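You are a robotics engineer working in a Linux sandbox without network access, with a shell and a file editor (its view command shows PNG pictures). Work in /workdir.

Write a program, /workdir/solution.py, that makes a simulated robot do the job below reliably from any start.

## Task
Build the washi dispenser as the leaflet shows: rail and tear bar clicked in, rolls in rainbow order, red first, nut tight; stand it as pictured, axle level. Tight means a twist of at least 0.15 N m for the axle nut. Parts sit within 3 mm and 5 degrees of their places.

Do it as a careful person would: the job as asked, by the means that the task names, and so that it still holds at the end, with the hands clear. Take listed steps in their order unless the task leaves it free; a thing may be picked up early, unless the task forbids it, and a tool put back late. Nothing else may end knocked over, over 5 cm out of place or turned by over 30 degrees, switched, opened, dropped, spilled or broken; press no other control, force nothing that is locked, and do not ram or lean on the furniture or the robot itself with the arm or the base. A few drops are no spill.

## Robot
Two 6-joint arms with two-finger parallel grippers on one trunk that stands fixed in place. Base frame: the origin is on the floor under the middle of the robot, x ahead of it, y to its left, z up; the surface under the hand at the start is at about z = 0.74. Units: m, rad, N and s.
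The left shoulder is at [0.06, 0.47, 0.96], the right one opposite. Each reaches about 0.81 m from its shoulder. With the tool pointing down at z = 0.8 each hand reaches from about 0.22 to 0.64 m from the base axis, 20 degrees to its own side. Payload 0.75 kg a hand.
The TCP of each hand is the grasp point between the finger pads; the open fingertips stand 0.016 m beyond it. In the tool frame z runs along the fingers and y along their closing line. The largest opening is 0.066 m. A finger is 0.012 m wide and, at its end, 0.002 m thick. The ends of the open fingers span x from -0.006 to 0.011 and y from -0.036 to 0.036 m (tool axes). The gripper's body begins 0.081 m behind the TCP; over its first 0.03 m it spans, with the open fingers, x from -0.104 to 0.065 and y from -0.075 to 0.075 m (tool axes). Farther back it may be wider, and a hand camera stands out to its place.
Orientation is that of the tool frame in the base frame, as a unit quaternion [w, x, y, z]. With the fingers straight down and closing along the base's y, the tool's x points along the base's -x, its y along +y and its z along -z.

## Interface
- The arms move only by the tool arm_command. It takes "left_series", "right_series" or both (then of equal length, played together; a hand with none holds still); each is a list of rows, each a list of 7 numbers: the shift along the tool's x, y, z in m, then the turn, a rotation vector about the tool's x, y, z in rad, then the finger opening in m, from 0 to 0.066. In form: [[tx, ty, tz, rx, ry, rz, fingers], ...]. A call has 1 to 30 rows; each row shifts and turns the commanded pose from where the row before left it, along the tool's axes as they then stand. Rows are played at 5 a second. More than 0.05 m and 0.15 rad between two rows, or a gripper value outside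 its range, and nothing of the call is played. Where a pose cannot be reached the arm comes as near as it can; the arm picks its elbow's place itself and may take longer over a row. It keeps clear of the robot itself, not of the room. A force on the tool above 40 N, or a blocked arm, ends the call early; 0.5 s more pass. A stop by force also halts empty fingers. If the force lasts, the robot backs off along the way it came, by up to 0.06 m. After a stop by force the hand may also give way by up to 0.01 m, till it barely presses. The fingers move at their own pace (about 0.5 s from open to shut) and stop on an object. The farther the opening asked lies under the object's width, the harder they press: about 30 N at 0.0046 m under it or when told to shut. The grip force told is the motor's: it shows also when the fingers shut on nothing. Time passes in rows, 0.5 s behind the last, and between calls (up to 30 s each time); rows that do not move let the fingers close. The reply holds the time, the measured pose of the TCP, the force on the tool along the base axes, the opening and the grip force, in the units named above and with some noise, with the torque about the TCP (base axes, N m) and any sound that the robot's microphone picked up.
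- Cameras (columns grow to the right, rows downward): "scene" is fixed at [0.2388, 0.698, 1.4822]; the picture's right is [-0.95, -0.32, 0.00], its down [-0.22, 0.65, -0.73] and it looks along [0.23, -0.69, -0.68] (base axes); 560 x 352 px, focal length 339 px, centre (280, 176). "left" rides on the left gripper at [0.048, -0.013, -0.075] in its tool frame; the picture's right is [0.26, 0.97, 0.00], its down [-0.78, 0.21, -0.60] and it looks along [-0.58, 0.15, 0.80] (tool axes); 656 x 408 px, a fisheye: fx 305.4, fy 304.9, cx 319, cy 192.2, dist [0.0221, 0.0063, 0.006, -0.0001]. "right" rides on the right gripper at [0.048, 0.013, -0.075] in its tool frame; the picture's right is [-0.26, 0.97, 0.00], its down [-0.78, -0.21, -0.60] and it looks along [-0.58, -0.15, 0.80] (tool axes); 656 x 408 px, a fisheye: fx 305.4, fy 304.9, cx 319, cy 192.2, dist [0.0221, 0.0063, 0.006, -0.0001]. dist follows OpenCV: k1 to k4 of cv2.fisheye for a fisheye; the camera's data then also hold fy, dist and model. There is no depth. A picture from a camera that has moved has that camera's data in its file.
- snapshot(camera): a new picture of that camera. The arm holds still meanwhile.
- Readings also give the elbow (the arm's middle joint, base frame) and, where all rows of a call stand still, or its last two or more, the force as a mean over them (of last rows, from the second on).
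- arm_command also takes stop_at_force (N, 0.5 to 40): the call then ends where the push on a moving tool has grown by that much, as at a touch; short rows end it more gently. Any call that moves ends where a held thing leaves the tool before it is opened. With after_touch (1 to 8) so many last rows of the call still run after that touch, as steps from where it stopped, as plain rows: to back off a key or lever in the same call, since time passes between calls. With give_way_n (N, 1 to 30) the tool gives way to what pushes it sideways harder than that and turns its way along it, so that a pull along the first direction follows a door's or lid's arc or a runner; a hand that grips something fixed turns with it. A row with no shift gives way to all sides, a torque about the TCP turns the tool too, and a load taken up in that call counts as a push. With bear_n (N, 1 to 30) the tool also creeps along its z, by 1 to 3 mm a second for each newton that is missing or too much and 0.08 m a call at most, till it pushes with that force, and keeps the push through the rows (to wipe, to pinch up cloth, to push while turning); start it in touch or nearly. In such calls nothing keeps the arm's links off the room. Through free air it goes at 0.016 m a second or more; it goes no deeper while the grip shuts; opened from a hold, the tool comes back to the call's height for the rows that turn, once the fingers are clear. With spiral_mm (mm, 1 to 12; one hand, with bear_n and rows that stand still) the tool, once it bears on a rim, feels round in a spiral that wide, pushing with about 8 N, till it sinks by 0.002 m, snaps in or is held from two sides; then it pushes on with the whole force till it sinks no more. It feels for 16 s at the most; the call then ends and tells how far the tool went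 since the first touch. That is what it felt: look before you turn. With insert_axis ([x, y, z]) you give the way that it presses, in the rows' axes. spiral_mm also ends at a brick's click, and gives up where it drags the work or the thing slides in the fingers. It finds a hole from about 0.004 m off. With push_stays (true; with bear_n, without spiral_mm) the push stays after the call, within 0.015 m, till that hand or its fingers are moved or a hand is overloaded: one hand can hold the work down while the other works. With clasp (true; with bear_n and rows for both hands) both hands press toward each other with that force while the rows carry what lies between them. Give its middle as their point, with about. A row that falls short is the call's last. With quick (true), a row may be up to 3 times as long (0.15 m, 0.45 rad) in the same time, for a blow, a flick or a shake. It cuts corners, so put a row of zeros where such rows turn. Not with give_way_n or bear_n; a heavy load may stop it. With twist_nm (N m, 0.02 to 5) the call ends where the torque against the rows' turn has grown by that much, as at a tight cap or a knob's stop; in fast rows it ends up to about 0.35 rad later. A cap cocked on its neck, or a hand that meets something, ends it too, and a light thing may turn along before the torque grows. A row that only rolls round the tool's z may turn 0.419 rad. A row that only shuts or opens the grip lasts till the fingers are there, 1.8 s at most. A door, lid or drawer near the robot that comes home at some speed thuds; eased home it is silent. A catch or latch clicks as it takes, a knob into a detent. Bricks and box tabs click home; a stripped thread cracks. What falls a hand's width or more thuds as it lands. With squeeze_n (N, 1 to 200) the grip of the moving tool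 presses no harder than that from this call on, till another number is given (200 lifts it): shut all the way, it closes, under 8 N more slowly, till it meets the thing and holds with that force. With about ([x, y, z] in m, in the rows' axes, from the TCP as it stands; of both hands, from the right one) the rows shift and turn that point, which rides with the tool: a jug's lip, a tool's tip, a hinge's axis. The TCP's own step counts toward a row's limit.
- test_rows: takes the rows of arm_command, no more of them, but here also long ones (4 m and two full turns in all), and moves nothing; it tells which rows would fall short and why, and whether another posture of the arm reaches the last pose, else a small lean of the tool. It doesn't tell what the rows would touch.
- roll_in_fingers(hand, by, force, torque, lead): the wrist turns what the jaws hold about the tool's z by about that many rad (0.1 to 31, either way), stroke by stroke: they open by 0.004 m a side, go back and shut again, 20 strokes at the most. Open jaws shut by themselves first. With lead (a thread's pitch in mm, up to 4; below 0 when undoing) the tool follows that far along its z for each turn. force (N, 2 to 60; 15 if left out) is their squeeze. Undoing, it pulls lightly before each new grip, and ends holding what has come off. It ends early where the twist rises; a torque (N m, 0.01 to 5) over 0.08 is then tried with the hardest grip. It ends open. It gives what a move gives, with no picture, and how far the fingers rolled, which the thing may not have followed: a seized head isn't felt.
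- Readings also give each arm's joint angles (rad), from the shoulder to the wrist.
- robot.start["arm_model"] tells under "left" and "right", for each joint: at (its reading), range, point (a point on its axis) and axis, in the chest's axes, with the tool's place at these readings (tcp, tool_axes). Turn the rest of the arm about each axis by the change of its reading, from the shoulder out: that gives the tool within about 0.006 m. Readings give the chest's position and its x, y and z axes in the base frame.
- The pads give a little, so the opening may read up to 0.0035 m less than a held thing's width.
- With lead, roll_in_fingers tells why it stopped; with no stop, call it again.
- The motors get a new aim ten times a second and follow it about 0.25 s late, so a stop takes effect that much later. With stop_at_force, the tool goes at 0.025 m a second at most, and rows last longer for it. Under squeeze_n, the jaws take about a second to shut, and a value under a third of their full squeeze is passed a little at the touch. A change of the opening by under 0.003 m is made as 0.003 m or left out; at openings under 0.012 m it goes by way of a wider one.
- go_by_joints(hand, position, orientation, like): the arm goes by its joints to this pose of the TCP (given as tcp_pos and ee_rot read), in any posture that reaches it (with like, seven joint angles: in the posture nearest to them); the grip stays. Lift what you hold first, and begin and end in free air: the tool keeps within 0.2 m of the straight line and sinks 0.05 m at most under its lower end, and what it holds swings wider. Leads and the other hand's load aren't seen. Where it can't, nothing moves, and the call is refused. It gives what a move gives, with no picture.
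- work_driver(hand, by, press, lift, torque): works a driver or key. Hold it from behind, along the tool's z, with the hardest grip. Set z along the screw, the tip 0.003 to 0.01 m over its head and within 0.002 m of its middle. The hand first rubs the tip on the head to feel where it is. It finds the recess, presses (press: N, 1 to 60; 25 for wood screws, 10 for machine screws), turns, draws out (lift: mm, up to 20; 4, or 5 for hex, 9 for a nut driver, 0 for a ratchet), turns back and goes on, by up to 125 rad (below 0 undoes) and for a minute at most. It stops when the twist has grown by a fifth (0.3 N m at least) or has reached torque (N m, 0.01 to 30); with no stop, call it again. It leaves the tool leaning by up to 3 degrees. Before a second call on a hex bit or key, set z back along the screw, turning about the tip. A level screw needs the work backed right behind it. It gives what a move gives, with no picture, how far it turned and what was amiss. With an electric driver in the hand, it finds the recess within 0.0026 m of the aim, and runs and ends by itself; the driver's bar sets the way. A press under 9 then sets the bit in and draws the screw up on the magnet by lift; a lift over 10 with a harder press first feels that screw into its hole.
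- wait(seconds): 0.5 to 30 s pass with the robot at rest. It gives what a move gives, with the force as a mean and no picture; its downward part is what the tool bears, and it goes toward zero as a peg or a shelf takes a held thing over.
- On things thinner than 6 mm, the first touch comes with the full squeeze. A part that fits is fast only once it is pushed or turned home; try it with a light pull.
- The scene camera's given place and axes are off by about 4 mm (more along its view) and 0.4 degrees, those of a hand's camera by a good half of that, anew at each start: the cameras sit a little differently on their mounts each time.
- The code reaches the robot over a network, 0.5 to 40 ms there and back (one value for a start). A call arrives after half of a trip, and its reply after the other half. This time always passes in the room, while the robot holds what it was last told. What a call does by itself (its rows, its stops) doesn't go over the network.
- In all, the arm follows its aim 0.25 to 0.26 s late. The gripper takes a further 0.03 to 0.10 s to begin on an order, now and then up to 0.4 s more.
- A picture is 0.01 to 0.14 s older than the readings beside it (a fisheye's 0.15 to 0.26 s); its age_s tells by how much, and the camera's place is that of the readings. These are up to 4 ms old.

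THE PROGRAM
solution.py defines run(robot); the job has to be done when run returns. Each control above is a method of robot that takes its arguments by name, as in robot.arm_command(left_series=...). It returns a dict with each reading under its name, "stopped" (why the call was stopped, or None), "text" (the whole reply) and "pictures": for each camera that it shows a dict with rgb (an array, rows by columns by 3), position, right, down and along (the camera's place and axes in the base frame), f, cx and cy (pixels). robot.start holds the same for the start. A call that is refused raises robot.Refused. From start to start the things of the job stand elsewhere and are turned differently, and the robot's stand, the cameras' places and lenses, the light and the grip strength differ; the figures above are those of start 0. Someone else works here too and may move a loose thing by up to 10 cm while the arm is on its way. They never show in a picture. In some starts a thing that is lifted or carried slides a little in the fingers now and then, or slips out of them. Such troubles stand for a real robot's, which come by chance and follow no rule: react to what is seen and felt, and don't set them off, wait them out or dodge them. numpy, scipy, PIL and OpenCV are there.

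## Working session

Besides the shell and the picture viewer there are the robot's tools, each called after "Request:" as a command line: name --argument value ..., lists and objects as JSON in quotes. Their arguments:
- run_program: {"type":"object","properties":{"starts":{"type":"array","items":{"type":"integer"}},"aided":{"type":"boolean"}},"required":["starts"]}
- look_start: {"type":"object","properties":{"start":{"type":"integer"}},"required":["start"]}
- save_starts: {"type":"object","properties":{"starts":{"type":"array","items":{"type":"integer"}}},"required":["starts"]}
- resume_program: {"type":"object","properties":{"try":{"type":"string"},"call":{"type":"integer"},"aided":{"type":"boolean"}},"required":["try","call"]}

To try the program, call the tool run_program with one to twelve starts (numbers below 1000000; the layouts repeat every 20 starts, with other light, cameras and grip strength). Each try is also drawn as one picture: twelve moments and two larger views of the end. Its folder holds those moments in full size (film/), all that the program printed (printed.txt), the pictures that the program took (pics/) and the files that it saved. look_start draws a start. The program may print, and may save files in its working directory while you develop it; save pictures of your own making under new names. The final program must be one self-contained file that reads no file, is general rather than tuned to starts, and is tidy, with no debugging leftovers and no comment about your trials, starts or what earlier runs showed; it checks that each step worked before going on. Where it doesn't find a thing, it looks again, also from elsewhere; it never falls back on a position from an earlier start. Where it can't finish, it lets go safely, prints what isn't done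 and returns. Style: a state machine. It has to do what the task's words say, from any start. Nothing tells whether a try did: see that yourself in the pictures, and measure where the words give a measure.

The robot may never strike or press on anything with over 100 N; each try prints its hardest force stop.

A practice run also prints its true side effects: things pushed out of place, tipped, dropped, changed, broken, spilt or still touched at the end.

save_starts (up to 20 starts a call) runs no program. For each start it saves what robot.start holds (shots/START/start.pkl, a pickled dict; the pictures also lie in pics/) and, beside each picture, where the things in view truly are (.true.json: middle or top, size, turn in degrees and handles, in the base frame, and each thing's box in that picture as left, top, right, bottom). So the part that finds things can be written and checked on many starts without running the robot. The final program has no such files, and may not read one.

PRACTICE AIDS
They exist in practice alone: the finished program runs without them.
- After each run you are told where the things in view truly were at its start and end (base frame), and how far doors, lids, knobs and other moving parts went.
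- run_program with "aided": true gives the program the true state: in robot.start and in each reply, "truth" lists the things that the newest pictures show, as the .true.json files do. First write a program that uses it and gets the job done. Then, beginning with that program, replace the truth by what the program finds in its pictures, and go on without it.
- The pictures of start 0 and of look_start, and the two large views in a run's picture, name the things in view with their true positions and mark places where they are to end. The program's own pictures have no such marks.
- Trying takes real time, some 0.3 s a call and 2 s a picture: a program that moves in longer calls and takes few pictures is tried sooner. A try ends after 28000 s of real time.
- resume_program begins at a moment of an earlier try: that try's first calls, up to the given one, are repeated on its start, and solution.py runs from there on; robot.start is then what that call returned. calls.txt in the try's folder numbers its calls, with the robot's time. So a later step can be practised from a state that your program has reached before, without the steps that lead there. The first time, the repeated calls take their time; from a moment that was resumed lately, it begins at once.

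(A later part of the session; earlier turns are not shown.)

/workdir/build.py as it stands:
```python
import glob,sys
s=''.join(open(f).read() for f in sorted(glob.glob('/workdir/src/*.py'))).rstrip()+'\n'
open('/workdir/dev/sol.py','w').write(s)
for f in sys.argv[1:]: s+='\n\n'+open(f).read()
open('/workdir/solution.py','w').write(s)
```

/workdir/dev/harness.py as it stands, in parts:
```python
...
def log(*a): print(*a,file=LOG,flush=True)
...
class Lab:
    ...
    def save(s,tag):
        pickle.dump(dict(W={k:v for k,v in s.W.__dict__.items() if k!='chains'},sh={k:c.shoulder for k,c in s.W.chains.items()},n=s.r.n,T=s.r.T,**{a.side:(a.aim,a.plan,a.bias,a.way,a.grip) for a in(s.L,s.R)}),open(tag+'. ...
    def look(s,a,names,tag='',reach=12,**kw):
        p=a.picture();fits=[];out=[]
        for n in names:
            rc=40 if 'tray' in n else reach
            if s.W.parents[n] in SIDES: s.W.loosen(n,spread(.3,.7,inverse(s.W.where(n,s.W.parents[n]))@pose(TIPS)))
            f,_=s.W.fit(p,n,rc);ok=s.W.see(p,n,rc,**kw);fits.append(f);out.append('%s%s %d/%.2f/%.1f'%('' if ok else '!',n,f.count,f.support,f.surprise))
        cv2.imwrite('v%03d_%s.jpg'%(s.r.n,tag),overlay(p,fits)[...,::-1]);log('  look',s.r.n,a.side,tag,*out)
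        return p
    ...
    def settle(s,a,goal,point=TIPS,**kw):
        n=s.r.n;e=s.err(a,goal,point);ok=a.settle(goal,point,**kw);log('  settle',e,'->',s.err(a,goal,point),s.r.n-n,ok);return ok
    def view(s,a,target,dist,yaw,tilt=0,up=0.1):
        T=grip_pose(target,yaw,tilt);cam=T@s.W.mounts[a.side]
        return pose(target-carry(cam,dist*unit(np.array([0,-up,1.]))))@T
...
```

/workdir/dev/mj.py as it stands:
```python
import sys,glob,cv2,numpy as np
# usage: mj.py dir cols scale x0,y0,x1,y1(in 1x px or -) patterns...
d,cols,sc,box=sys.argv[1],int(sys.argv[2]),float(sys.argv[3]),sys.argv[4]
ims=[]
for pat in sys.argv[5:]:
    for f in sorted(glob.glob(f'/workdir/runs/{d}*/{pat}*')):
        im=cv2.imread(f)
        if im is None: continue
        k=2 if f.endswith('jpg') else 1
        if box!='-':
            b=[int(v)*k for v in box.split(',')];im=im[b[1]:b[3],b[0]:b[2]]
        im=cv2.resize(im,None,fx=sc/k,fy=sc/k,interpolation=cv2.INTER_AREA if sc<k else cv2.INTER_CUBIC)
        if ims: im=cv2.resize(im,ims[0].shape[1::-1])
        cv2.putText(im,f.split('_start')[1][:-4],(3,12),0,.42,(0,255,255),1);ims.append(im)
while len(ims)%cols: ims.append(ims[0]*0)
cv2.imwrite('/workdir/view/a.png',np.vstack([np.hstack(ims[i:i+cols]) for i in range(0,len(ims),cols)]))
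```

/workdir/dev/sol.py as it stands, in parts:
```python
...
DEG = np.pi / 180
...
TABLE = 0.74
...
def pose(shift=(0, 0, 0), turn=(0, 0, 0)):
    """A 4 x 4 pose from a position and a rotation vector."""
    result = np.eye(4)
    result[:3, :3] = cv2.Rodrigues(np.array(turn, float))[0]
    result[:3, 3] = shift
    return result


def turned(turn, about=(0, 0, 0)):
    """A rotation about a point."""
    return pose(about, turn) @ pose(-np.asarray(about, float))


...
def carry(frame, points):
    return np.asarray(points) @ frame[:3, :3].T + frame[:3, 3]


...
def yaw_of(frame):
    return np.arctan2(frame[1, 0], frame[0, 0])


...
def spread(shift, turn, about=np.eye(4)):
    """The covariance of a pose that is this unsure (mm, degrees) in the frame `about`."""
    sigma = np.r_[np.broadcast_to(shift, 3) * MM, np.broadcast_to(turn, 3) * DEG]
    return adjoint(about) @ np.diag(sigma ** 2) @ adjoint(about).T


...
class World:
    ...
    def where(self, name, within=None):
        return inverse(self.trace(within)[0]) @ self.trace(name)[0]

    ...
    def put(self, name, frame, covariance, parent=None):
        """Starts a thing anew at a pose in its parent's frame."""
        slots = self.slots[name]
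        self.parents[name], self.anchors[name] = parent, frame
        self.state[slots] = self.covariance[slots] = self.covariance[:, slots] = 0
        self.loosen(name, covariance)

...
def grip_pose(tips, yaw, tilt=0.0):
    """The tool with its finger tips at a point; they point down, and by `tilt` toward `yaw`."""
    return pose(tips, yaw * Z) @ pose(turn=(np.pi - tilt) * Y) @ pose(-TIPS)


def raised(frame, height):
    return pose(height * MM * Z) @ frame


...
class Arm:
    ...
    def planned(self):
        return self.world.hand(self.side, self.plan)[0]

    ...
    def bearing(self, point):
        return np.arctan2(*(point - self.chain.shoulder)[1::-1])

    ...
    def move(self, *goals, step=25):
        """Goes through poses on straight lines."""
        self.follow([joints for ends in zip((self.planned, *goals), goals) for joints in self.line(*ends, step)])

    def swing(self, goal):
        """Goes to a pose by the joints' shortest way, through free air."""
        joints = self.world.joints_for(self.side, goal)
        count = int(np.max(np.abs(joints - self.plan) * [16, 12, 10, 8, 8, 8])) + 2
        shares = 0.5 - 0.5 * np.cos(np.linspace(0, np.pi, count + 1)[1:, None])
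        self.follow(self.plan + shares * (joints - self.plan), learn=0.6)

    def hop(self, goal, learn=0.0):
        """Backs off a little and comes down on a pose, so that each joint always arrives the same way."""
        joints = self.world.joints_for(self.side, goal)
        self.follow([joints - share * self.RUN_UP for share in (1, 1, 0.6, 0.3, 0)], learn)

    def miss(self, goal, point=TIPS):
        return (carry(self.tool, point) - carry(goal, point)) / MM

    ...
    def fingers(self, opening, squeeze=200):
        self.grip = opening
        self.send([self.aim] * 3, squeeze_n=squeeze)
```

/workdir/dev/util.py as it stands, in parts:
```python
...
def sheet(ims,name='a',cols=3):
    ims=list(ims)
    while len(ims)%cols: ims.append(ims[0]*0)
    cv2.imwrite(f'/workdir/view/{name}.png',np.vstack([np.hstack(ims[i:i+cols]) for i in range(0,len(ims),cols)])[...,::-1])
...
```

Request:
resume_program --try "023_start13" --call 469 --aided true

```text
start 13: the program ran to its end; ended at 811 s after 90 calls; force stops 0; side effects: wd end is still touched; picture: runs/024_start13/film.png
truly, at the start (base frame, m): dispenser axle middle [0.342, -0.051, 0.8], turned -35.0 degrees; red striped washi roll middle [0.529, 0.199, 0.753], turned -175.0 degrees; orange striped washi roll middle [0.315, 0.161, 0.753], turned 168.0 degrees; yellow striped washi roll middle [0.531, 0.119, 0.753], turned -53.0 degrees; green striped washi roll middle [0.34, 0.265, 0.753], turned 59.0 degrees; blue striped washi roll middle [0.434, 0.316, 0.753], turned -22.0 degrees; purple striped washi roll middle [0.394, 0.152, 0.753], turned 155.0 degrees; end plate middle [0.389, -0.232, 0.762], turned -91.0 degrees; tear bar middle [0.507, -0.32, 0.8], turned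 -91.0 degrees; foot rail middle [0.51, -0.221, 0.8], turned -91.0 degrees; axle nut middle [0.498, -0.283, 0.751], turned -132.0 degrees; tape tray middle [0.433, 0.223, 0.745], turned -96.0 degrees; dispenser parts tray middle [0.438, -0.269, 0.755], turned -91.0 degrees
truly, at the end (base frame, m): dispenser axle middle [0.347, -0.055, 0.8], turned -100.0 degrees; red striped washi roll middle [0.347, -0.072, 0.756], turned -19.0 degrees; orange striped washi roll middle [0.347, -0.072, 0.771], turned -25.0 degrees; yellow striped washi roll middle [0.347, -0.072, 0.786], turned 97.0 degrees; green striped washi roll middle [0.347, -0.071, 0.801], turned -150.0 degrees; blue striped washi roll middle [0.347, -0.072, 0.816], turned 114.0 degrees; purple striped washi roll middle [0.347, -0.071, 0.831], turned -47.0 degrees; end plate middle [0.346, -0.056, 0.845], turned -100.0 degrees; tear bar middle [0.359, -0.021, 0.796], turned 81.0 degrees; foot rail middle [0.335, -0.031, 0.796], turned 81.0 degrees; axle nut middle [0.347, -0.072, 0.855], turned -81.0 degrees; dispenser parts tray middle [0.438, -0.269, 0.755], turned -92.0 degrees; tape tray middle [0.433, 0.223, 0.745], turned -96.0 degrees; dispenser leaflet middle [0.729, -0.081, 0.873], turned -89.0 degrees
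```

```bash
cd /workdir && cat runs/024_start13/log.txt | grep -v 'n2$' | sed -E 's/end plate/ep/g; s/, /,/g; s/\[0\.3[0-9]*,-0\.0[0-9]*\] //g; s/ yaw//g' | cut -c1-200
```

```text
  look 471 right n1 ep 76/0.62/2.9 nut 51/0.75/1.4
  settle [-6.1  2.9 -1.9] -> [-0.2 -0.   0.8] 3 None
grip T 0.02 [-0.15,-0.01,-0.07] F [0.5,-2.0,3.6] 0.0226 j6 -2.692 lag 0.001 -18.0 [0.851,0.862] ep -96.0 tilt 4 z [0.837,0.853]
run T 0.07 [-0.08,0.01,0.0] F [0.7,-0.5,1.4] 0.0223 j6 2.702 lag 0.007 38.0 [0.851,0.862] ep -97.0 tilt 2 z [0.839,0.852]
CHECKPOINT s0 478
  look 480 right n1 ep 67/0.66/1.5 nut 46/0.83/1.3
  settle [-1.8  0.4 -1.1] -> [-0.1  0.4 -1.2] 2 None
grip T 0.0 [-0.14,0.02,-0.01] F [0.2,-2.1,3.7] 0.0228 j6 -2.691 lag -0.003 38.0 [0.851,0.862] ep -97.0 tilt 2 z [0.839,0.851]
run T 0.16 [-0.12,0.01,-0.13] F [0.7,-0.4,2.7] 0.0223 j6 2.690 lag 0.016 100.0 [0.85,0.861] ep -97.0 tilt 0 z [0.841,0.85]
CHECKPOINT s1 486
  look 488 right n1 ep 93/0.78/2.5 nut 50/0.70/2.0
  settle [-0.6  0.6 -3.5] -> [-0.6 -0.1  0.3] 1 None
grip T 0.05 [-0.15,0.06,-0.05] F [-0.7,-1.0,2.6] 0.0226 j6 -0.989 lag 0.002 100.0 [0.85,0.861] ep -97.0 tilt 0 z [0.841,0.85]
turn 2 T 0.24 [-0.13,0.09,-0.13] F [-4.6,-7.5,0.0] 0.0223 j6 -0.692 lag 0.008 86.0 [0.85,0.861] ep -97.0 tilt 0 z [0.841,0.85]
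turn 2 T 0.24 [-0.1,0.07,-0.15] F [-5.0,-6.8,0.1] 0.0223 j6 -0.395 lag 0.010 70.0 [0.85,0.861] ep -97.0 tilt 0 z [0.841,0.85]
turn 2 T 0.29 [-0.13,0.07,-0.14] F [-5.6,-7.7,1.1] 0.0226 j6 -0.097 lag 0.010 54.0 [0.85,0.861] ep -97.0 tilt 0 z [0.841,0.85]
turn 2 T 0.34 [-0.06,0.11,-0.19] F [-4.8,-6.7,-0.6] 0.0226 j6 0.195 lag 0.015 40.0 [0.85,0.861] ep -98.0 tilt 0 z [0.841,0.85]
turn 2 T 0.16 [-0.14,0.06,-0.07] F [1.4,1.9,1.3] 0.0228 j6 0.498 lag 0.010 39.0 [0.85,0.861] ep -98.0 tilt 0 z [0.841,0.85]
turn 2 T 0.3 [-0.07,0.08,-0.18] F [5.3,6.3,-3.8] 0.0223 j6 0.791 lag 0.014 36.0 [0.85,0.861] ep -98.0 tilt 0 z [0.841,0.85]
CHECKPOINT s2 503
  look 505 right n1 ep 91/0.82/3.6 nut 51/0.67/0.9
  settle [ 6.5 -0.9 -0.2] -> [ 0.6 -0.4  0.3] 2 None
grip T 0.03 [-0.12,-0.03,0.01] F [1.0,-0.9,3.5] 0.0228 j6 -0.980 lag -0.000 36.0 [0.85,0.861] ep -98.0 tilt 0 z [0.841,0.85]
turn 3 T 0.29 [-0.1,0.1,-0.15] F [-3.1,-5.4,-0.7] 0.0226 j6 -0.696 lag 0.015 31.0 [0.85,0.861] ep -98.0 tilt 0 z [0.841,0.85]
turn 3 T 0.21 [-0.07,0.07,-0.16] F [-2.6,-3.3,0.3] 0.0228 j6 -0.390 lag 0.007 27.0 [0.85,0.861] ep -98.0 tilt 0 z [0.841,0.85]
turn 3 T 0.35 [-0.07,0.08,-0.19] F [-2.9,-4.7,-0.4] 0.0226 j6 -0.095 lag 0.009 27.0 [0.85,0.861] ep -99.0 tilt 0 z [0.841,0.85]
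turn 3 T 0.2 [-0.05,0.04,-0.15] F [-3.5,-5.7,-1.1] 0.0228 j6 0.204 lag 0.008 26.0 [0.85,0.861] ep -99.0 tilt 0 z [0.841,0.85]
turn 3 T 0.31 [-0.05,0.08,-0.18] F [0.5,-0.2,-0.5] 0.0226 j6 0.503 lag 0.007 25.0 [0.85,0.861] ep -99.0 tilt 0 z [0.841,0.85]
turn 3 T 0.06 [-0.02,0.1,-0.1] F [4.8,6.8,-3.2] 0.0228 j6 0.801 lag 0.006 24.0 [0.85,0.861] ep -99.0 tilt 0 z [0.841,0.85]
CHECKPOINT s3 521
  look 523 right n1 ep 93/0.88/1.9 nut 54/0.69/1.0
  settle [ 5.2 -1.6  0.9] -> [-0.1  0.3 -0.1] 4 None
grip T 0.06 [-0.07,0.08,-0.11] F [-0.4,-3.1,2.1] 0.0228 j6 -0.985 lag 0.002 24.0 [0.85,0.861] ep -99.0 tilt 0 z [0.841,0.85]
turn 4 T 0.12 [-0.09,0.07,-0.06] F [-4.0,-5.2,-1.1] 0.0226 j6 -0.689 lag 0.006 24.0 [0.85,0.861] ep -99.0 tilt 0 z [0.841,0.85]
turn 4 T 0.26 [-0.06,0.06,-0.15] F [-3.9,-6.3,-1.3] 0.0228 j6 -0.392 lag 0.007 23.0 [0.85,0.861] ep -99.0 tilt 0 z [0.841,0.85]
turn 4 T 0.25 [-0.05,0.06,-0.12] F [-4.9,-6.8,-0.7] 0.0223 j6 -0.097 lag 0.009 23.0 [0.85,0.861] ep -99.0 tilt 0 z [0.841,0.85]
turn 4 T 0.25 [-0.06,0.09,-0.1] F [-3.1,-5.3,-1.0] 0.0228 j6 0.203 lag 0.007 23.0 [0.85,0.861] ep -100.0 tilt 0 z [0.841,0.85]
turn 4 T 0.27 [-0.05,0.09,-0.14] F [4.2,6.0,-0.1] 0.0226 j6 0.502 lag 0.005 23.0 [0.85,0.861] ep -100.0 tilt 0 z [0.841,0.85]
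turn 4 T 0.14 [-0.03,0.09,-0.1] F [6.3,8.3,-2.6] 0.0228 j6 0.805 lag -0.000 22.0 [0.85,0.861] ep -100.0 tilt 0 z [0.841,0.85]
CHECKPOINT s4 541
  look 543 right n1 ep 93/0.85/0.8 nut 55/0.69/0.9
  settle [ 5.4 -2.7  1.4] -> [ 0.4  0.2 -0.2] 2 None
grip T 0.04 [-0.04,0.09,-0.06] F [-0.5,-2.1,3.3] 0.0226 j6 -0.985 lag -0.004 22.0 [0.85,0.861] ep -100.0 tilt 0 z [0.841,0.85]
turn 5 T 0.13 [-0.07,0.13,-0.08] F [-5.1,-7.1,-1.6] 0.0228 j6 -0.690 lag 0.001 21.0 [0.85,0.861] ep -100.0 tilt 0 z [0.841,0.85]
turn 5 T 0.29 [-0.02,0.05,-0.21] F [-3.5,-3.1,-0.1] 0.0228 j6 -0.400 lag 0.008 21.0 [0.85,0.861] ep -100.0 tilt 0 z [0.841,0.85]
turn 5 T 0.12 [-0.01,0.09,-0.04] F [-3.4,-3.9,-1.7] 0.0226 j6 -0.092 lag -0.002 20.0 [0.85,0.861] ep -100.0 tilt 0 z [0.841,0.85]
turn 5 T 0.24 [-0.05,0.1,-0.1] F [-3.8,-4.0,-1.0] 0.0228 j6 0.196 lag 0.007 20.0 [0.85,0.861] ep -100.0 tilt 0 z [0.841,0.85]
turn 5 T 0.2 [0.0,0.06,-0.12] F [1.2,2.5,-0.8] 0.0223 j6 0.498 lag 0.003 19.0 [0.85,0.861] ep -100.0 tilt 0 z [0.841,0.85]
turn 5 T 0.23 [-0.08,0.11,-0.11] F [5.7,8.8,-1.7] 0.0228 j6 0.796 lag 0.002 19.0 [0.85,0.861] ep -100.0 tilt 0 z [0.841,0.85]
CHECKPOINT s5 559
```

```bash
cd /workdir
cat > dev/e2.py <<'EOF'
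def main(robot):
    S=Lab(robot,'024_start13/s5.pkl');W,L,R=S.W,S.L,S.R;n='nut';ALL=['axle','end plate','foot rail','tear bar']
    def say(tag,a=R):
        t=S.r.raw;log(tag,'F',a.reply[a.side+'_force'],a.opening,a.miss(a.planned),t[n]['centre'],t['axle']['centre'],t['axle']['tilt'],t['axle']['yaw'],t['axle']['foot_top_z'])
    R.move(raised(R.planned,30));L.fingers(.066);L.move(L.planned@pose(-.06*Z),step=10)
    S.look(R,['end plate',n]);A=W.where('axle');site=pose([.46,-.05,TABLE],-90*DEG*Z)
    L.move(raised(L.planned,60));L.swing(S.view(L,carry(site,[0,-.07,.05]),.30,L.bearing(site[:3,3]),25*DEG,-.05));S.look(L,[]);W.put('axle',S.r.T['axle'],spread([3,3,.1],[.05,.05,2]));S.look(L,ALL,'obs');S.look(R,['end plate',n])
    def at(A,tilt): return grip_pose(carry(A,.1165*Z),yaw_of(A)+np.pi/2,tilt*DEG)@pose(.0025*Z)
    A=W.where('axle');R.swing(raised(at(A,15),25));S.look(R,['end plate',n]);A=W.where('axle');R.move(raised(at(A,15),5));S.settle(R,at(A,15));R.fingers(0);S.look(L,[]);say('grip');S.save('grip')
    R.move(raised(at(A,15),6),step=3);S.look(L,[]);say('lift');R.move(raised(at(site,15),6),step=6);S.look(L,[]);say('carry');R.hop(at(site,15));S.look(L,[]);say('down');S.save('down')
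    for phi in range(10,91,10):
        R.move(*[at(site@turned(p*DEG*X,[0,-.031,0]),min(15+p,55)) for p in (phi-5,phi)],step=6);S.look(L,[],'tip');say('tip %d'%phi)
        if phi in(50,90): S.look(R,[],'tip')
    R.fingers(.034);R.move(R.planned@pose(-.05*Z),step=8);R.move(raised(R.planned,60));S.look(L,[],'tip');say('end')
EOF
python3 build.py dev/harness.py dev/e2.py
```

```text
(no output)
```

Request:
resume_program --try "024_start13" --call 559 --aided true

```text
start 13: the program ran to its end; ended at 820 s after 6 calls; force stops 0; side effects: none; picture: runs/025_start13/film.png
truly, at the start (base frame, m): dispenser axle middle [0.342, -0.051, 0.8], turned -35.0 degrees; red striped washi roll middle [0.529, 0.199, 0.753], turned -175.0 degrees; orange striped washi roll middle [0.315, 0.161, 0.753], turned 168.0 degrees; yellow striped washi roll middle [0.531, 0.119, 0.753], turned -53.0 degrees; green striped washi roll middle [0.34, 0.265, 0.753], turned 59.0 degrees; blue striped washi roll middle [0.434, 0.316, 0.753], turned -22.0 degrees; purple striped washi roll middle [0.394, 0.152, 0.753], turned 155.0 degrees; end plate middle [0.389, -0.232, 0.762], turned -91.0 degrees; tear bar middle [0.507, -0.32, 0.8], turned -91.0 degrees; foot rail middle [0.51, -0.221, 0.8], turned -91.0 degrees; axle nut middle [0.498, -0.283, 0.751], turned -132.0 degrees; tape tray middle [0.433, 0.223, 0.745], turned -96.0 degrees; dispenser parts tray middle [0.438, -0.269, 0.755], turned -91.0 degrees
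truly, at the end (base frame, m): dispenser axle middle [0.347, -0.055, 0.8], turned -100.0 degrees; red striped washi roll middle [0.347, -0.072, 0.756], turned -19.0 degrees; orange striped washi roll middle [0.347, -0.072, 0.771], turned -25.0 degrees; yellow striped washi roll middle [0.347, -0.072, 0.786], turned 97.0 degrees; green striped washi roll middle [0.347, -0.071, 0.801], turned -150.0 degrees; blue striped washi roll middle [0.347, -0.072, 0.816], turned 114.0 degrees; purple striped washi roll middle [0.347, -0.071, 0.831], turned -47.0 degrees; end plate middle [0.346, -0.056, 0.845], turned -100.0 degrees; tear bar middle [0.359, -0.021, 0.796], turned 81.0 degrees; foot rail middle [0.335, -0.031, 0.796], turned 81.0 degrees; axle nut middle [0.347, -0.072, 0.855], turned -81.0 degrees; dispenser parts tray middle [0.438, -0.269, 0.755], turned -92.0 degrees; tape tray middle [0.433, 0.223, 0.745], turned -96.0 degrees; dispenser leaflet middle [0.729, -0.081, 0.873], turned -89.0 degrees
EXC
```

```bash
cd /workdir && cat runs/025_start13/log.txt | grep -vE '(tip|left )$' | sed -E 's/end plate/ep/g; s/, /,/g' | cut -c1-200;  python3 dev/mj.py 025_start13 4 0.6 - 'v*tip'
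```

```text
  look 563 right  !ep 98/0.36/2.4 nut 56/1.00/4.0
   #565 arm_command ["left hand out of reach,approached as far as the arm can: row 16 (row 16: the arm would meet the robot's body; short by 0.005 m and 0.087 rad)"] None
Traceback (most recent call last):
  File "solution.py",line 882,in run
    try: main(robot)
         ~~~~^^^^^^^
  File "solution.py",line 1010,in main
    L.move(raised(L.planned,60));L.swing(S.view(L,carry(site,[0,-.07,.05]),.30,L.bearing(site[:3,3]),25*DEG,-.05));S.look(L,[]);W.put('axle',S.r.T['axle'],spread([3,3,.1],[.05,.05,2]));S.look(L,ALL,'o
                                 ~~~~~~~^^^^^^^^^^^^^^^^^^^^^^^^^^^^^^^^^^^^^^^^^^^^^^^^^^^^^^^^^^^^^^^^^^^^^^^^^^
  File "solution.py",line 743,in swing
    self.follow(self.plan + shares * (joints - self.plan),learn=0.6)
    ~~~~~~~~~~~^^^^^^^^^^^^^^^^^^^^^^^^^^^^^^^^^^^^^^^^^^^^^^^^^^^^^^
  File "solution.py",line 724,in follow
    self.send([self.lead(joints) for joints in (*path,path[-1])],**options)
    ~~~~~~~~~^^^^^^^^^^^^^^^^^^^^^^^^^^^^^^^^^^^^^^^^^^^^^^^^^^^^^^^^^^^^^^^^
  File "solution.py",line 715,in send
    raise Setback(f"the {self.side} hand was stopped: {self.reply['stopped'] or 'out of reach'}")
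<run_path>.Setback: the left hand was stopped: out of reach
Traceback (most recent call last):
  File "/workdir/dev/mj.py", line 16, in <module>
    cv2.imwrite('/workdir/view/a.png',np.vstack([np.hstack(ims[i:i+cols]) for i in range(0,len(ims),cols)]))
                                      ~~~~~~~~~^^^^^^^^^^^^^^^^^^^^^^^^^^^^^^^^^^^^^^^^^^^^^^^^^^^^^^^^^^^^
ValueError: need at least one array to concatenate
```

View /workdir/view/a.png

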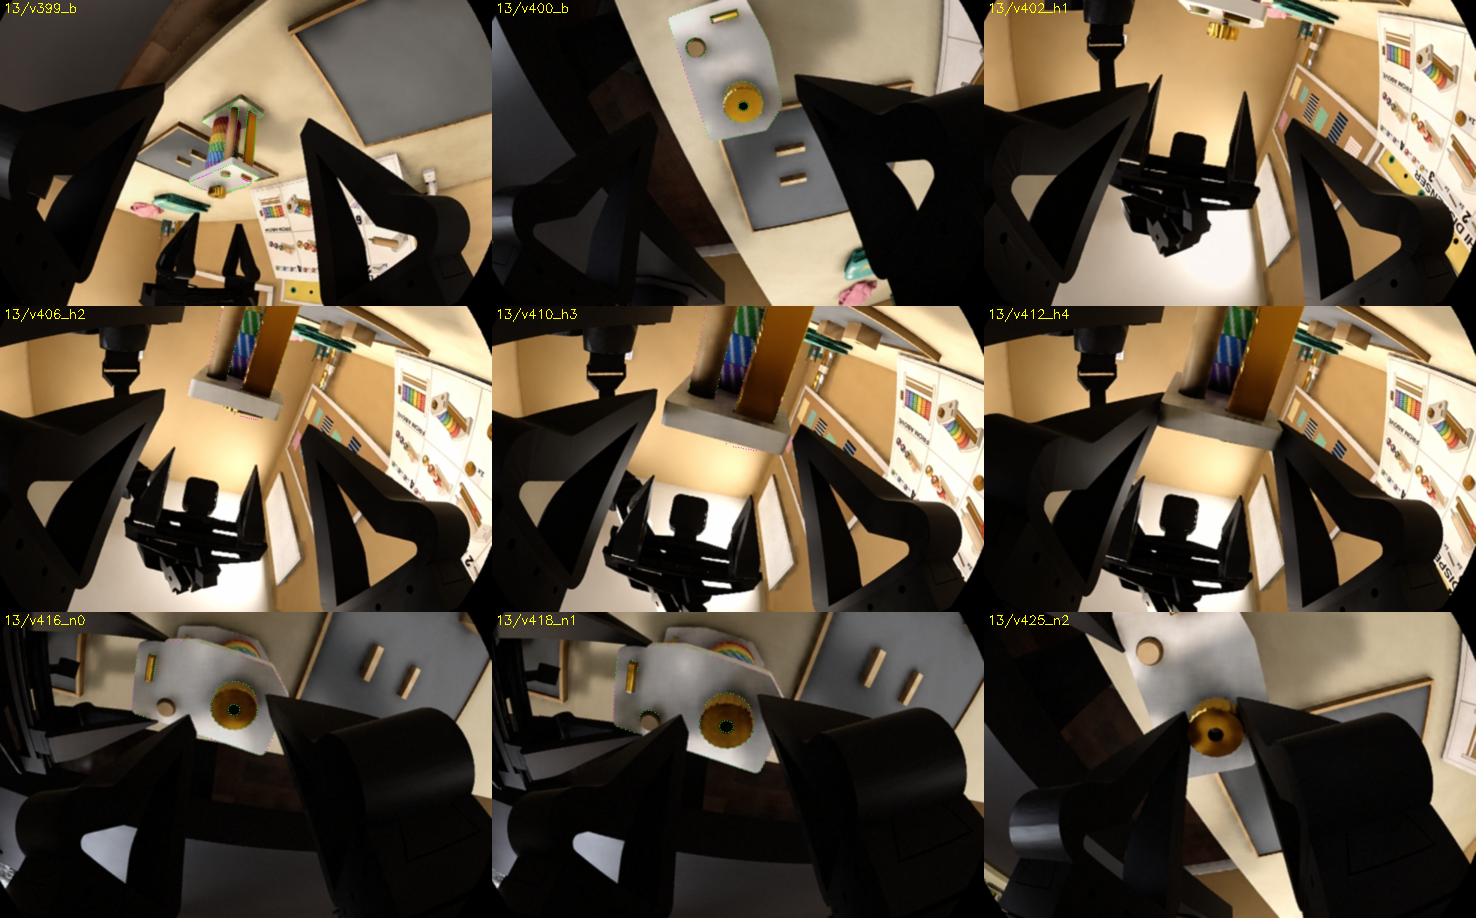

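```bash
cd /workdir && sed -i 's/L.move(raised(L.planned,60));L.swing/L.move(grip_pose(carry(A,[-.2,0,.18]),yaw_of(A)),step=35);L.swing/' dev/e2.py && python3 build.py dev/harness.py dev/e2.py
```

```text
(no output)
```

Request:
resume_program --try "024_start13" --call 559 --aided true

```text
start 13: the program ran to its end; ended at 861 s after 44 calls; force stops 0; side effects: none; picture: runs/026_start13/film.png
truly, at the start (base frame, m): dispenser axle middle [0.342, -0.051, 0.8], turned -35.0 degrees; red striped washi roll middle [0.529, 0.199, 0.753], turned -175.0 degrees; orange striped washi roll middle [0.315, 0.161, 0.753], turned 168.0 degrees; yellow striped washi roll middle [0.531, 0.119, 0.753], turned -53.0 degrees; green striped washi roll middle [0.34, 0.265, 0.753], turned 59.0 degrees; blue striped washi roll middle [0.434, 0.316, 0.753], turned -22.0 degrees; purple striped washi roll middle [0.394, 0.152, 0.753], turned 155.0 degrees; end plate middle [0.389, -0.232, 0.762], turned -91.0 degrees; tear bar middle [0.507, -0.32, 0.8], turned -91.0 degrees; foot rail middle [0.51, -0.221, 0.8], turned -91.0 degrees; axle nut middle [0.498, -0.283, 0.751], turned -132.0 degrees; tape tray middle [0.433, 0.223, 0.745], turned -96.0 degrees; dispenser parts tray middle [0.438, -0.269, 0.755], turned -91.0 degrees
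truly, at the end (base frame, m): dispenser axle middle [0.37, -0.041, 0.768], turned -91.0 degrees; red striped washi roll middle [0.414, -0.057, 0.77], turned -89.0 degrees; orange striped washi roll middle [0.399, -0.057, 0.77], turned -89.0 degrees; yellow striped washi roll middle [0.384, -0.057, 0.77], turned 89.0 degrees; green striped washi roll middle [0.369, -0.057, 0.771], turned -91.0 degrees; blue striped washi roll middle [0.353, -0.056, 0.77], turned 89.0 degrees; purple striped washi roll middle [0.338, -0.056, 0.771], turned -91.0 degrees; end plate middle [0.326, -0.04, 0.768], turned -91.0 degrees; tear bar middle [0.376, -0.005, 0.774], turned 89.0 degrees; foot rail middle [0.375, -0.019, 0.752], turned 89.0 degrees; axle nut middle [0.315, -0.056, 0.772], turned -91.0 degrees; tape tray middle [0.433, 0.223, 0.745], turned -96.0 degrees; dispenser parts tray middle [0.438, -0.269, 0.755], turned -92.0 degrees; dispenser leaflet middle [0.729, -0.081, 0.873], turned -89.0 degrees
EXC
```

```bash
cd /workdir && cat runs/026_start13/log.txt | grep -vE '(tip|left )$' | sed -E 's/end plate/ep/g; s/, /,/g' | cut -c1-200;  python3 dev/mj.py 026_start13 4 0.55 - 'v*tip'
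```

```text
  look 563 right  !ep 86/0.33/3.0 nut 56/0.96/4.2
  look 567 left obs axle 85/0.84/1.7 ep 82/0.67/1.8 foot rail 70/0.73/0.6 tear bar 69/0.96/1.3
  look 568 right  ep 102/0.90/1.3 nut 58/1.00/1.6
  look 570 right  ep 87/0.62/1.7 nut 58/0.91/2.1
  settle [-1.6 -0.7  5.5] -> [0.5 0.1 1.1] 2 None
grip F [-1.3,-4.4,2.3] 0.0226 [ 0.4 -0.2  0.9] [0.347,-0.072,0.855] [0.347,-0.056,0.801] 0 -100.0 [0.74,0.861]
CHECKPOINT grip 575
lift F [0.4,1.4,-6.3] 0.0226 [-2.  -1.  -4.8] [0.345,-0.073,0.856] [0.344,-0.057,0.801] 1 -101.0 [0.741,0.862]
carry F [-5.6,-6.5,-2.9] 0.0226 [-3.  -1.2 -5.8] [0.455,-0.057,0.856] [0.451,-0.041,0.801] 1 -91.0 [0.74,0.862]
down F [-2.1,-4.1,6.7] 0.0226 [ 0.3 -1.8  0.3] [0.457,-0.057,0.856] [0.454,-0.041,0.801] 1 -91.0 [0.74,0.862]
CHECKPOINT down 581
tip 10 F [7.4,8.2,-2.0] 0.0226 [ 1.3 -1.7 -0.7] [0.438,-0.056,0.859] [0.443,-0.041,0.804] 8 -92.0 [0.74,0.868]
tip 20 F [5.0,6.9,-2.3] 0.0226 [ 1.4 -1.3  0.3] [0.417,-0.056,0.859] [0.432,-0.04,0.806] 18 -92.0 [0.74,0.873]
tip 30 F [3.4,5.4,-1.4] 0.0226 [ 0.8 -1.4  1.3] [0.396,-0.056,0.857] [0.42,-0.04,0.807] 28 -93.0 [0.74,0.874]
tip 40 F [-0.8,1.6,3.4] 0.0226 [-0.3  1.7  1.9] [0.375,-0.052,0.85] [0.408,-0.038,0.805] 38 -93.0 [0.74,0.87]
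tip 50 F [-0.2,2.4,2.6] 0.0226 [-1.5  2.5  1.5] [0.356,-0.051,0.839] [0.397,-0.037,0.801] 49 -93.0 [0.74,0.862]
tip 60 F [-0.5,2.3,2.7] 0.0226 [-1.9  2.6  1.7] [0.34,-0.051,0.826] [0.387,-0.037,0.795] 59 -93.0 [0.74,0.851]
tip 70 F [0.9,1.4,2.3] 0.0226 [-0.4  0.9 -0. ] [0.328,-0.053,0.808] [0.38,-0.039,0.787] 71 -93.0 [0.74,0.835]
tip 80 F [-1.3,1.7,1.6] 0.0226 [0.2 0.1 0.9] [0.318,-0.053,0.791] [0.372,-0.039,0.779] 80 -92.0 [0.74,0.818]
   #599 arm_command ['the right wrist leant on something,up to 13 N'] None
tip 90 F [-1.0,-6.7,4.8] 0.0226 [ 4.2 -0.2  6. ] [0.315,-0.054,0.777] [0.37,-0.04,0.772] 87 -92.0 [0.74,0.803]
   #602 arm_command ['the right wrist leant on something,up to 11 N'] None
   #603 arm_command ["right hand out of reach,approached as far as the arm can: row 6 (row 6: the arm would meet the robot's body; short by 0.008 m and 0.0 rad)",'the right wrist leant on something,up
Traceback (most recent call last):
  File "solution.py",line 882,in run
    try: main(robot)
         ~~~~^^^^^^^
  File "solution.py",line 1017,in main
    R.fingers(.034);R.move(R.planned@pose(-.05*Z),step=8);R.move(raised(R.planned,60));S.look(L,[],'tip');say('end')
                    ~~~~~~^^^^^^^^^^^^^^^^^^^^^^^^^^^^^^^
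  File "solution.py",line 736,in move
    self.follow([joints for ends in zip((self.planned,*goals),goals) for joints in self.line(*ends,step)])
    ~~~~~~~~~~~^^^^^^^^^^^^^^^^^^^^^^^^^^^^^^^^^^^^^^^^^^^^^^^^^^^^^^^^^^^^^^^^^^^^^^^^^^^^^^^^^^^^^^^^^^^^^^
  File "solution.py",line 724,in follow
    self.send([self.lead(joints) for joints in (*path,path[-1])],**options)
    ~~~~~~~~~^^^^^^^^^^^^^^^^^^^^^^^^^^^^^^^^^^^^^^^^^^^^^^^^^^^^^^^^^^^^^^^^
  File "solution.py",line 715,in send
    raise Setback(f"the {self.side} hand was stopped: {self.reply['stopped'] or 'out of reach'}")
<run_path>.Setback: the right hand was stopped: out of reach
```

View /workdir/view/a.png

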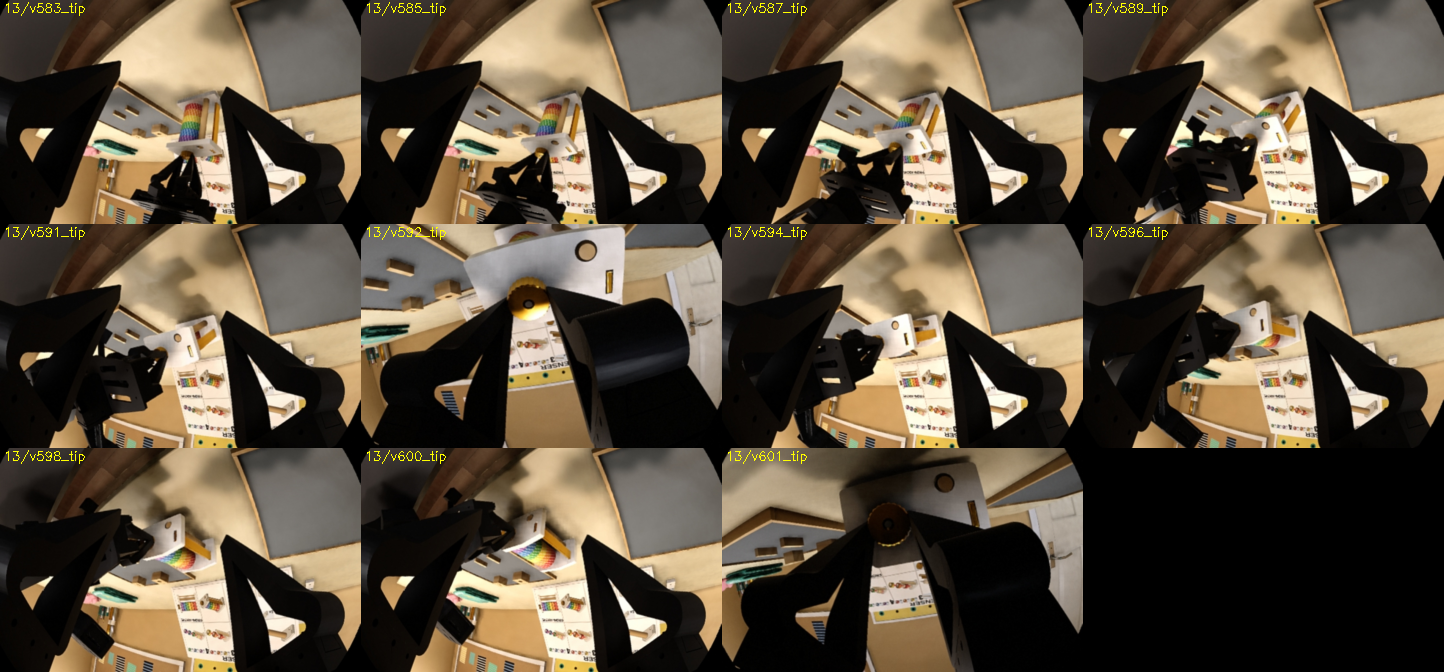

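```bash
cd /workdir && python3 -c "
import cv2
im=cv2.imread('runs/026_start13/film.png');cv2.imwrite('view/b.png',im[600:])"
```

```text
(no output)
```

View /workdir/view/b.png

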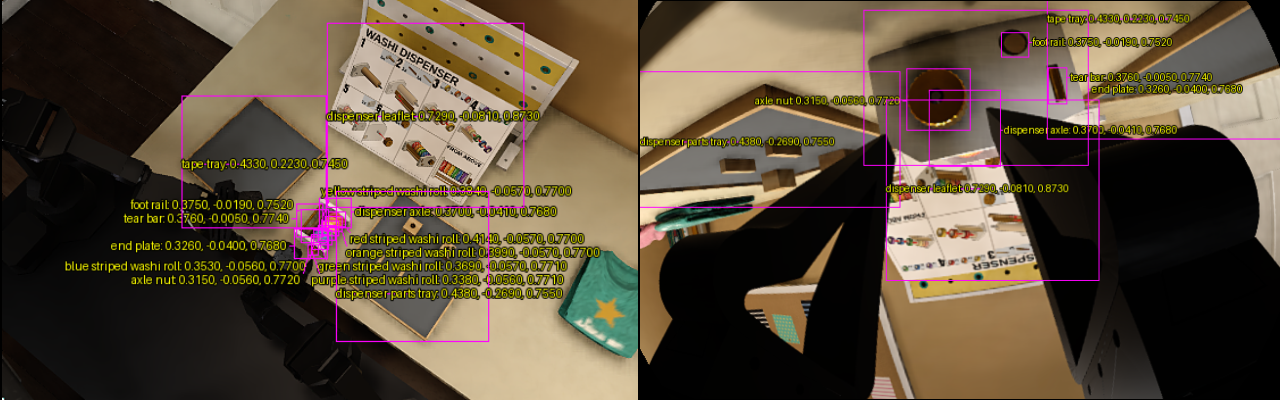

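```bash
cd /workdir
cat > dev/d1.py <<'EOF'
from util import *
ims=[]
for s in range(20):
    st=pickle.load(open(f'/workdir/shots/{s}/start.pkl','rb'))
    ims.append(cv2.resize(np.asarray(st['pictures']['left' if s%2 else 'right']['rgb']),None,fx=.45,fy=.45,interpolation=cv2.INTER_AREA))
sheet(ims,'a',5)
d=pickle.load(open('/workdir/runs/005_start1/pics.pkl','rb'));print(type(d),len(d),[type(x) for x in d[1]] if isinstance(d,list) else d.keys())
EOF
cd dev && python3 d1.py; ls ../runs/026_start13/pics | head -5; cat ../runs/026_start13/pics/$(ls ../runs/026_start13/pics | grep json | head -1) | head -c 900
```

```text
<class 'dict'> 3 dict_keys(['pics', 'T', 'log'])
626_right.json
626_right.png
629_left.json
629_left.png
630_left.json
{"position": [0.3077, -0.0677, 0.9757], "right": [0.1039, 0.993, -0.0563], "down": [0.7911, -0.0482, 0.6098], "along": [0.6028, -0.1079, -0.7906], "f": 305.4, "cx": 319.0, "cy": 192.2, "fy": 304.9, "dist": [0.0221, 0.0063, 0.006, -0.0001], "model": "fisheye", "age_s": 0.233}
```

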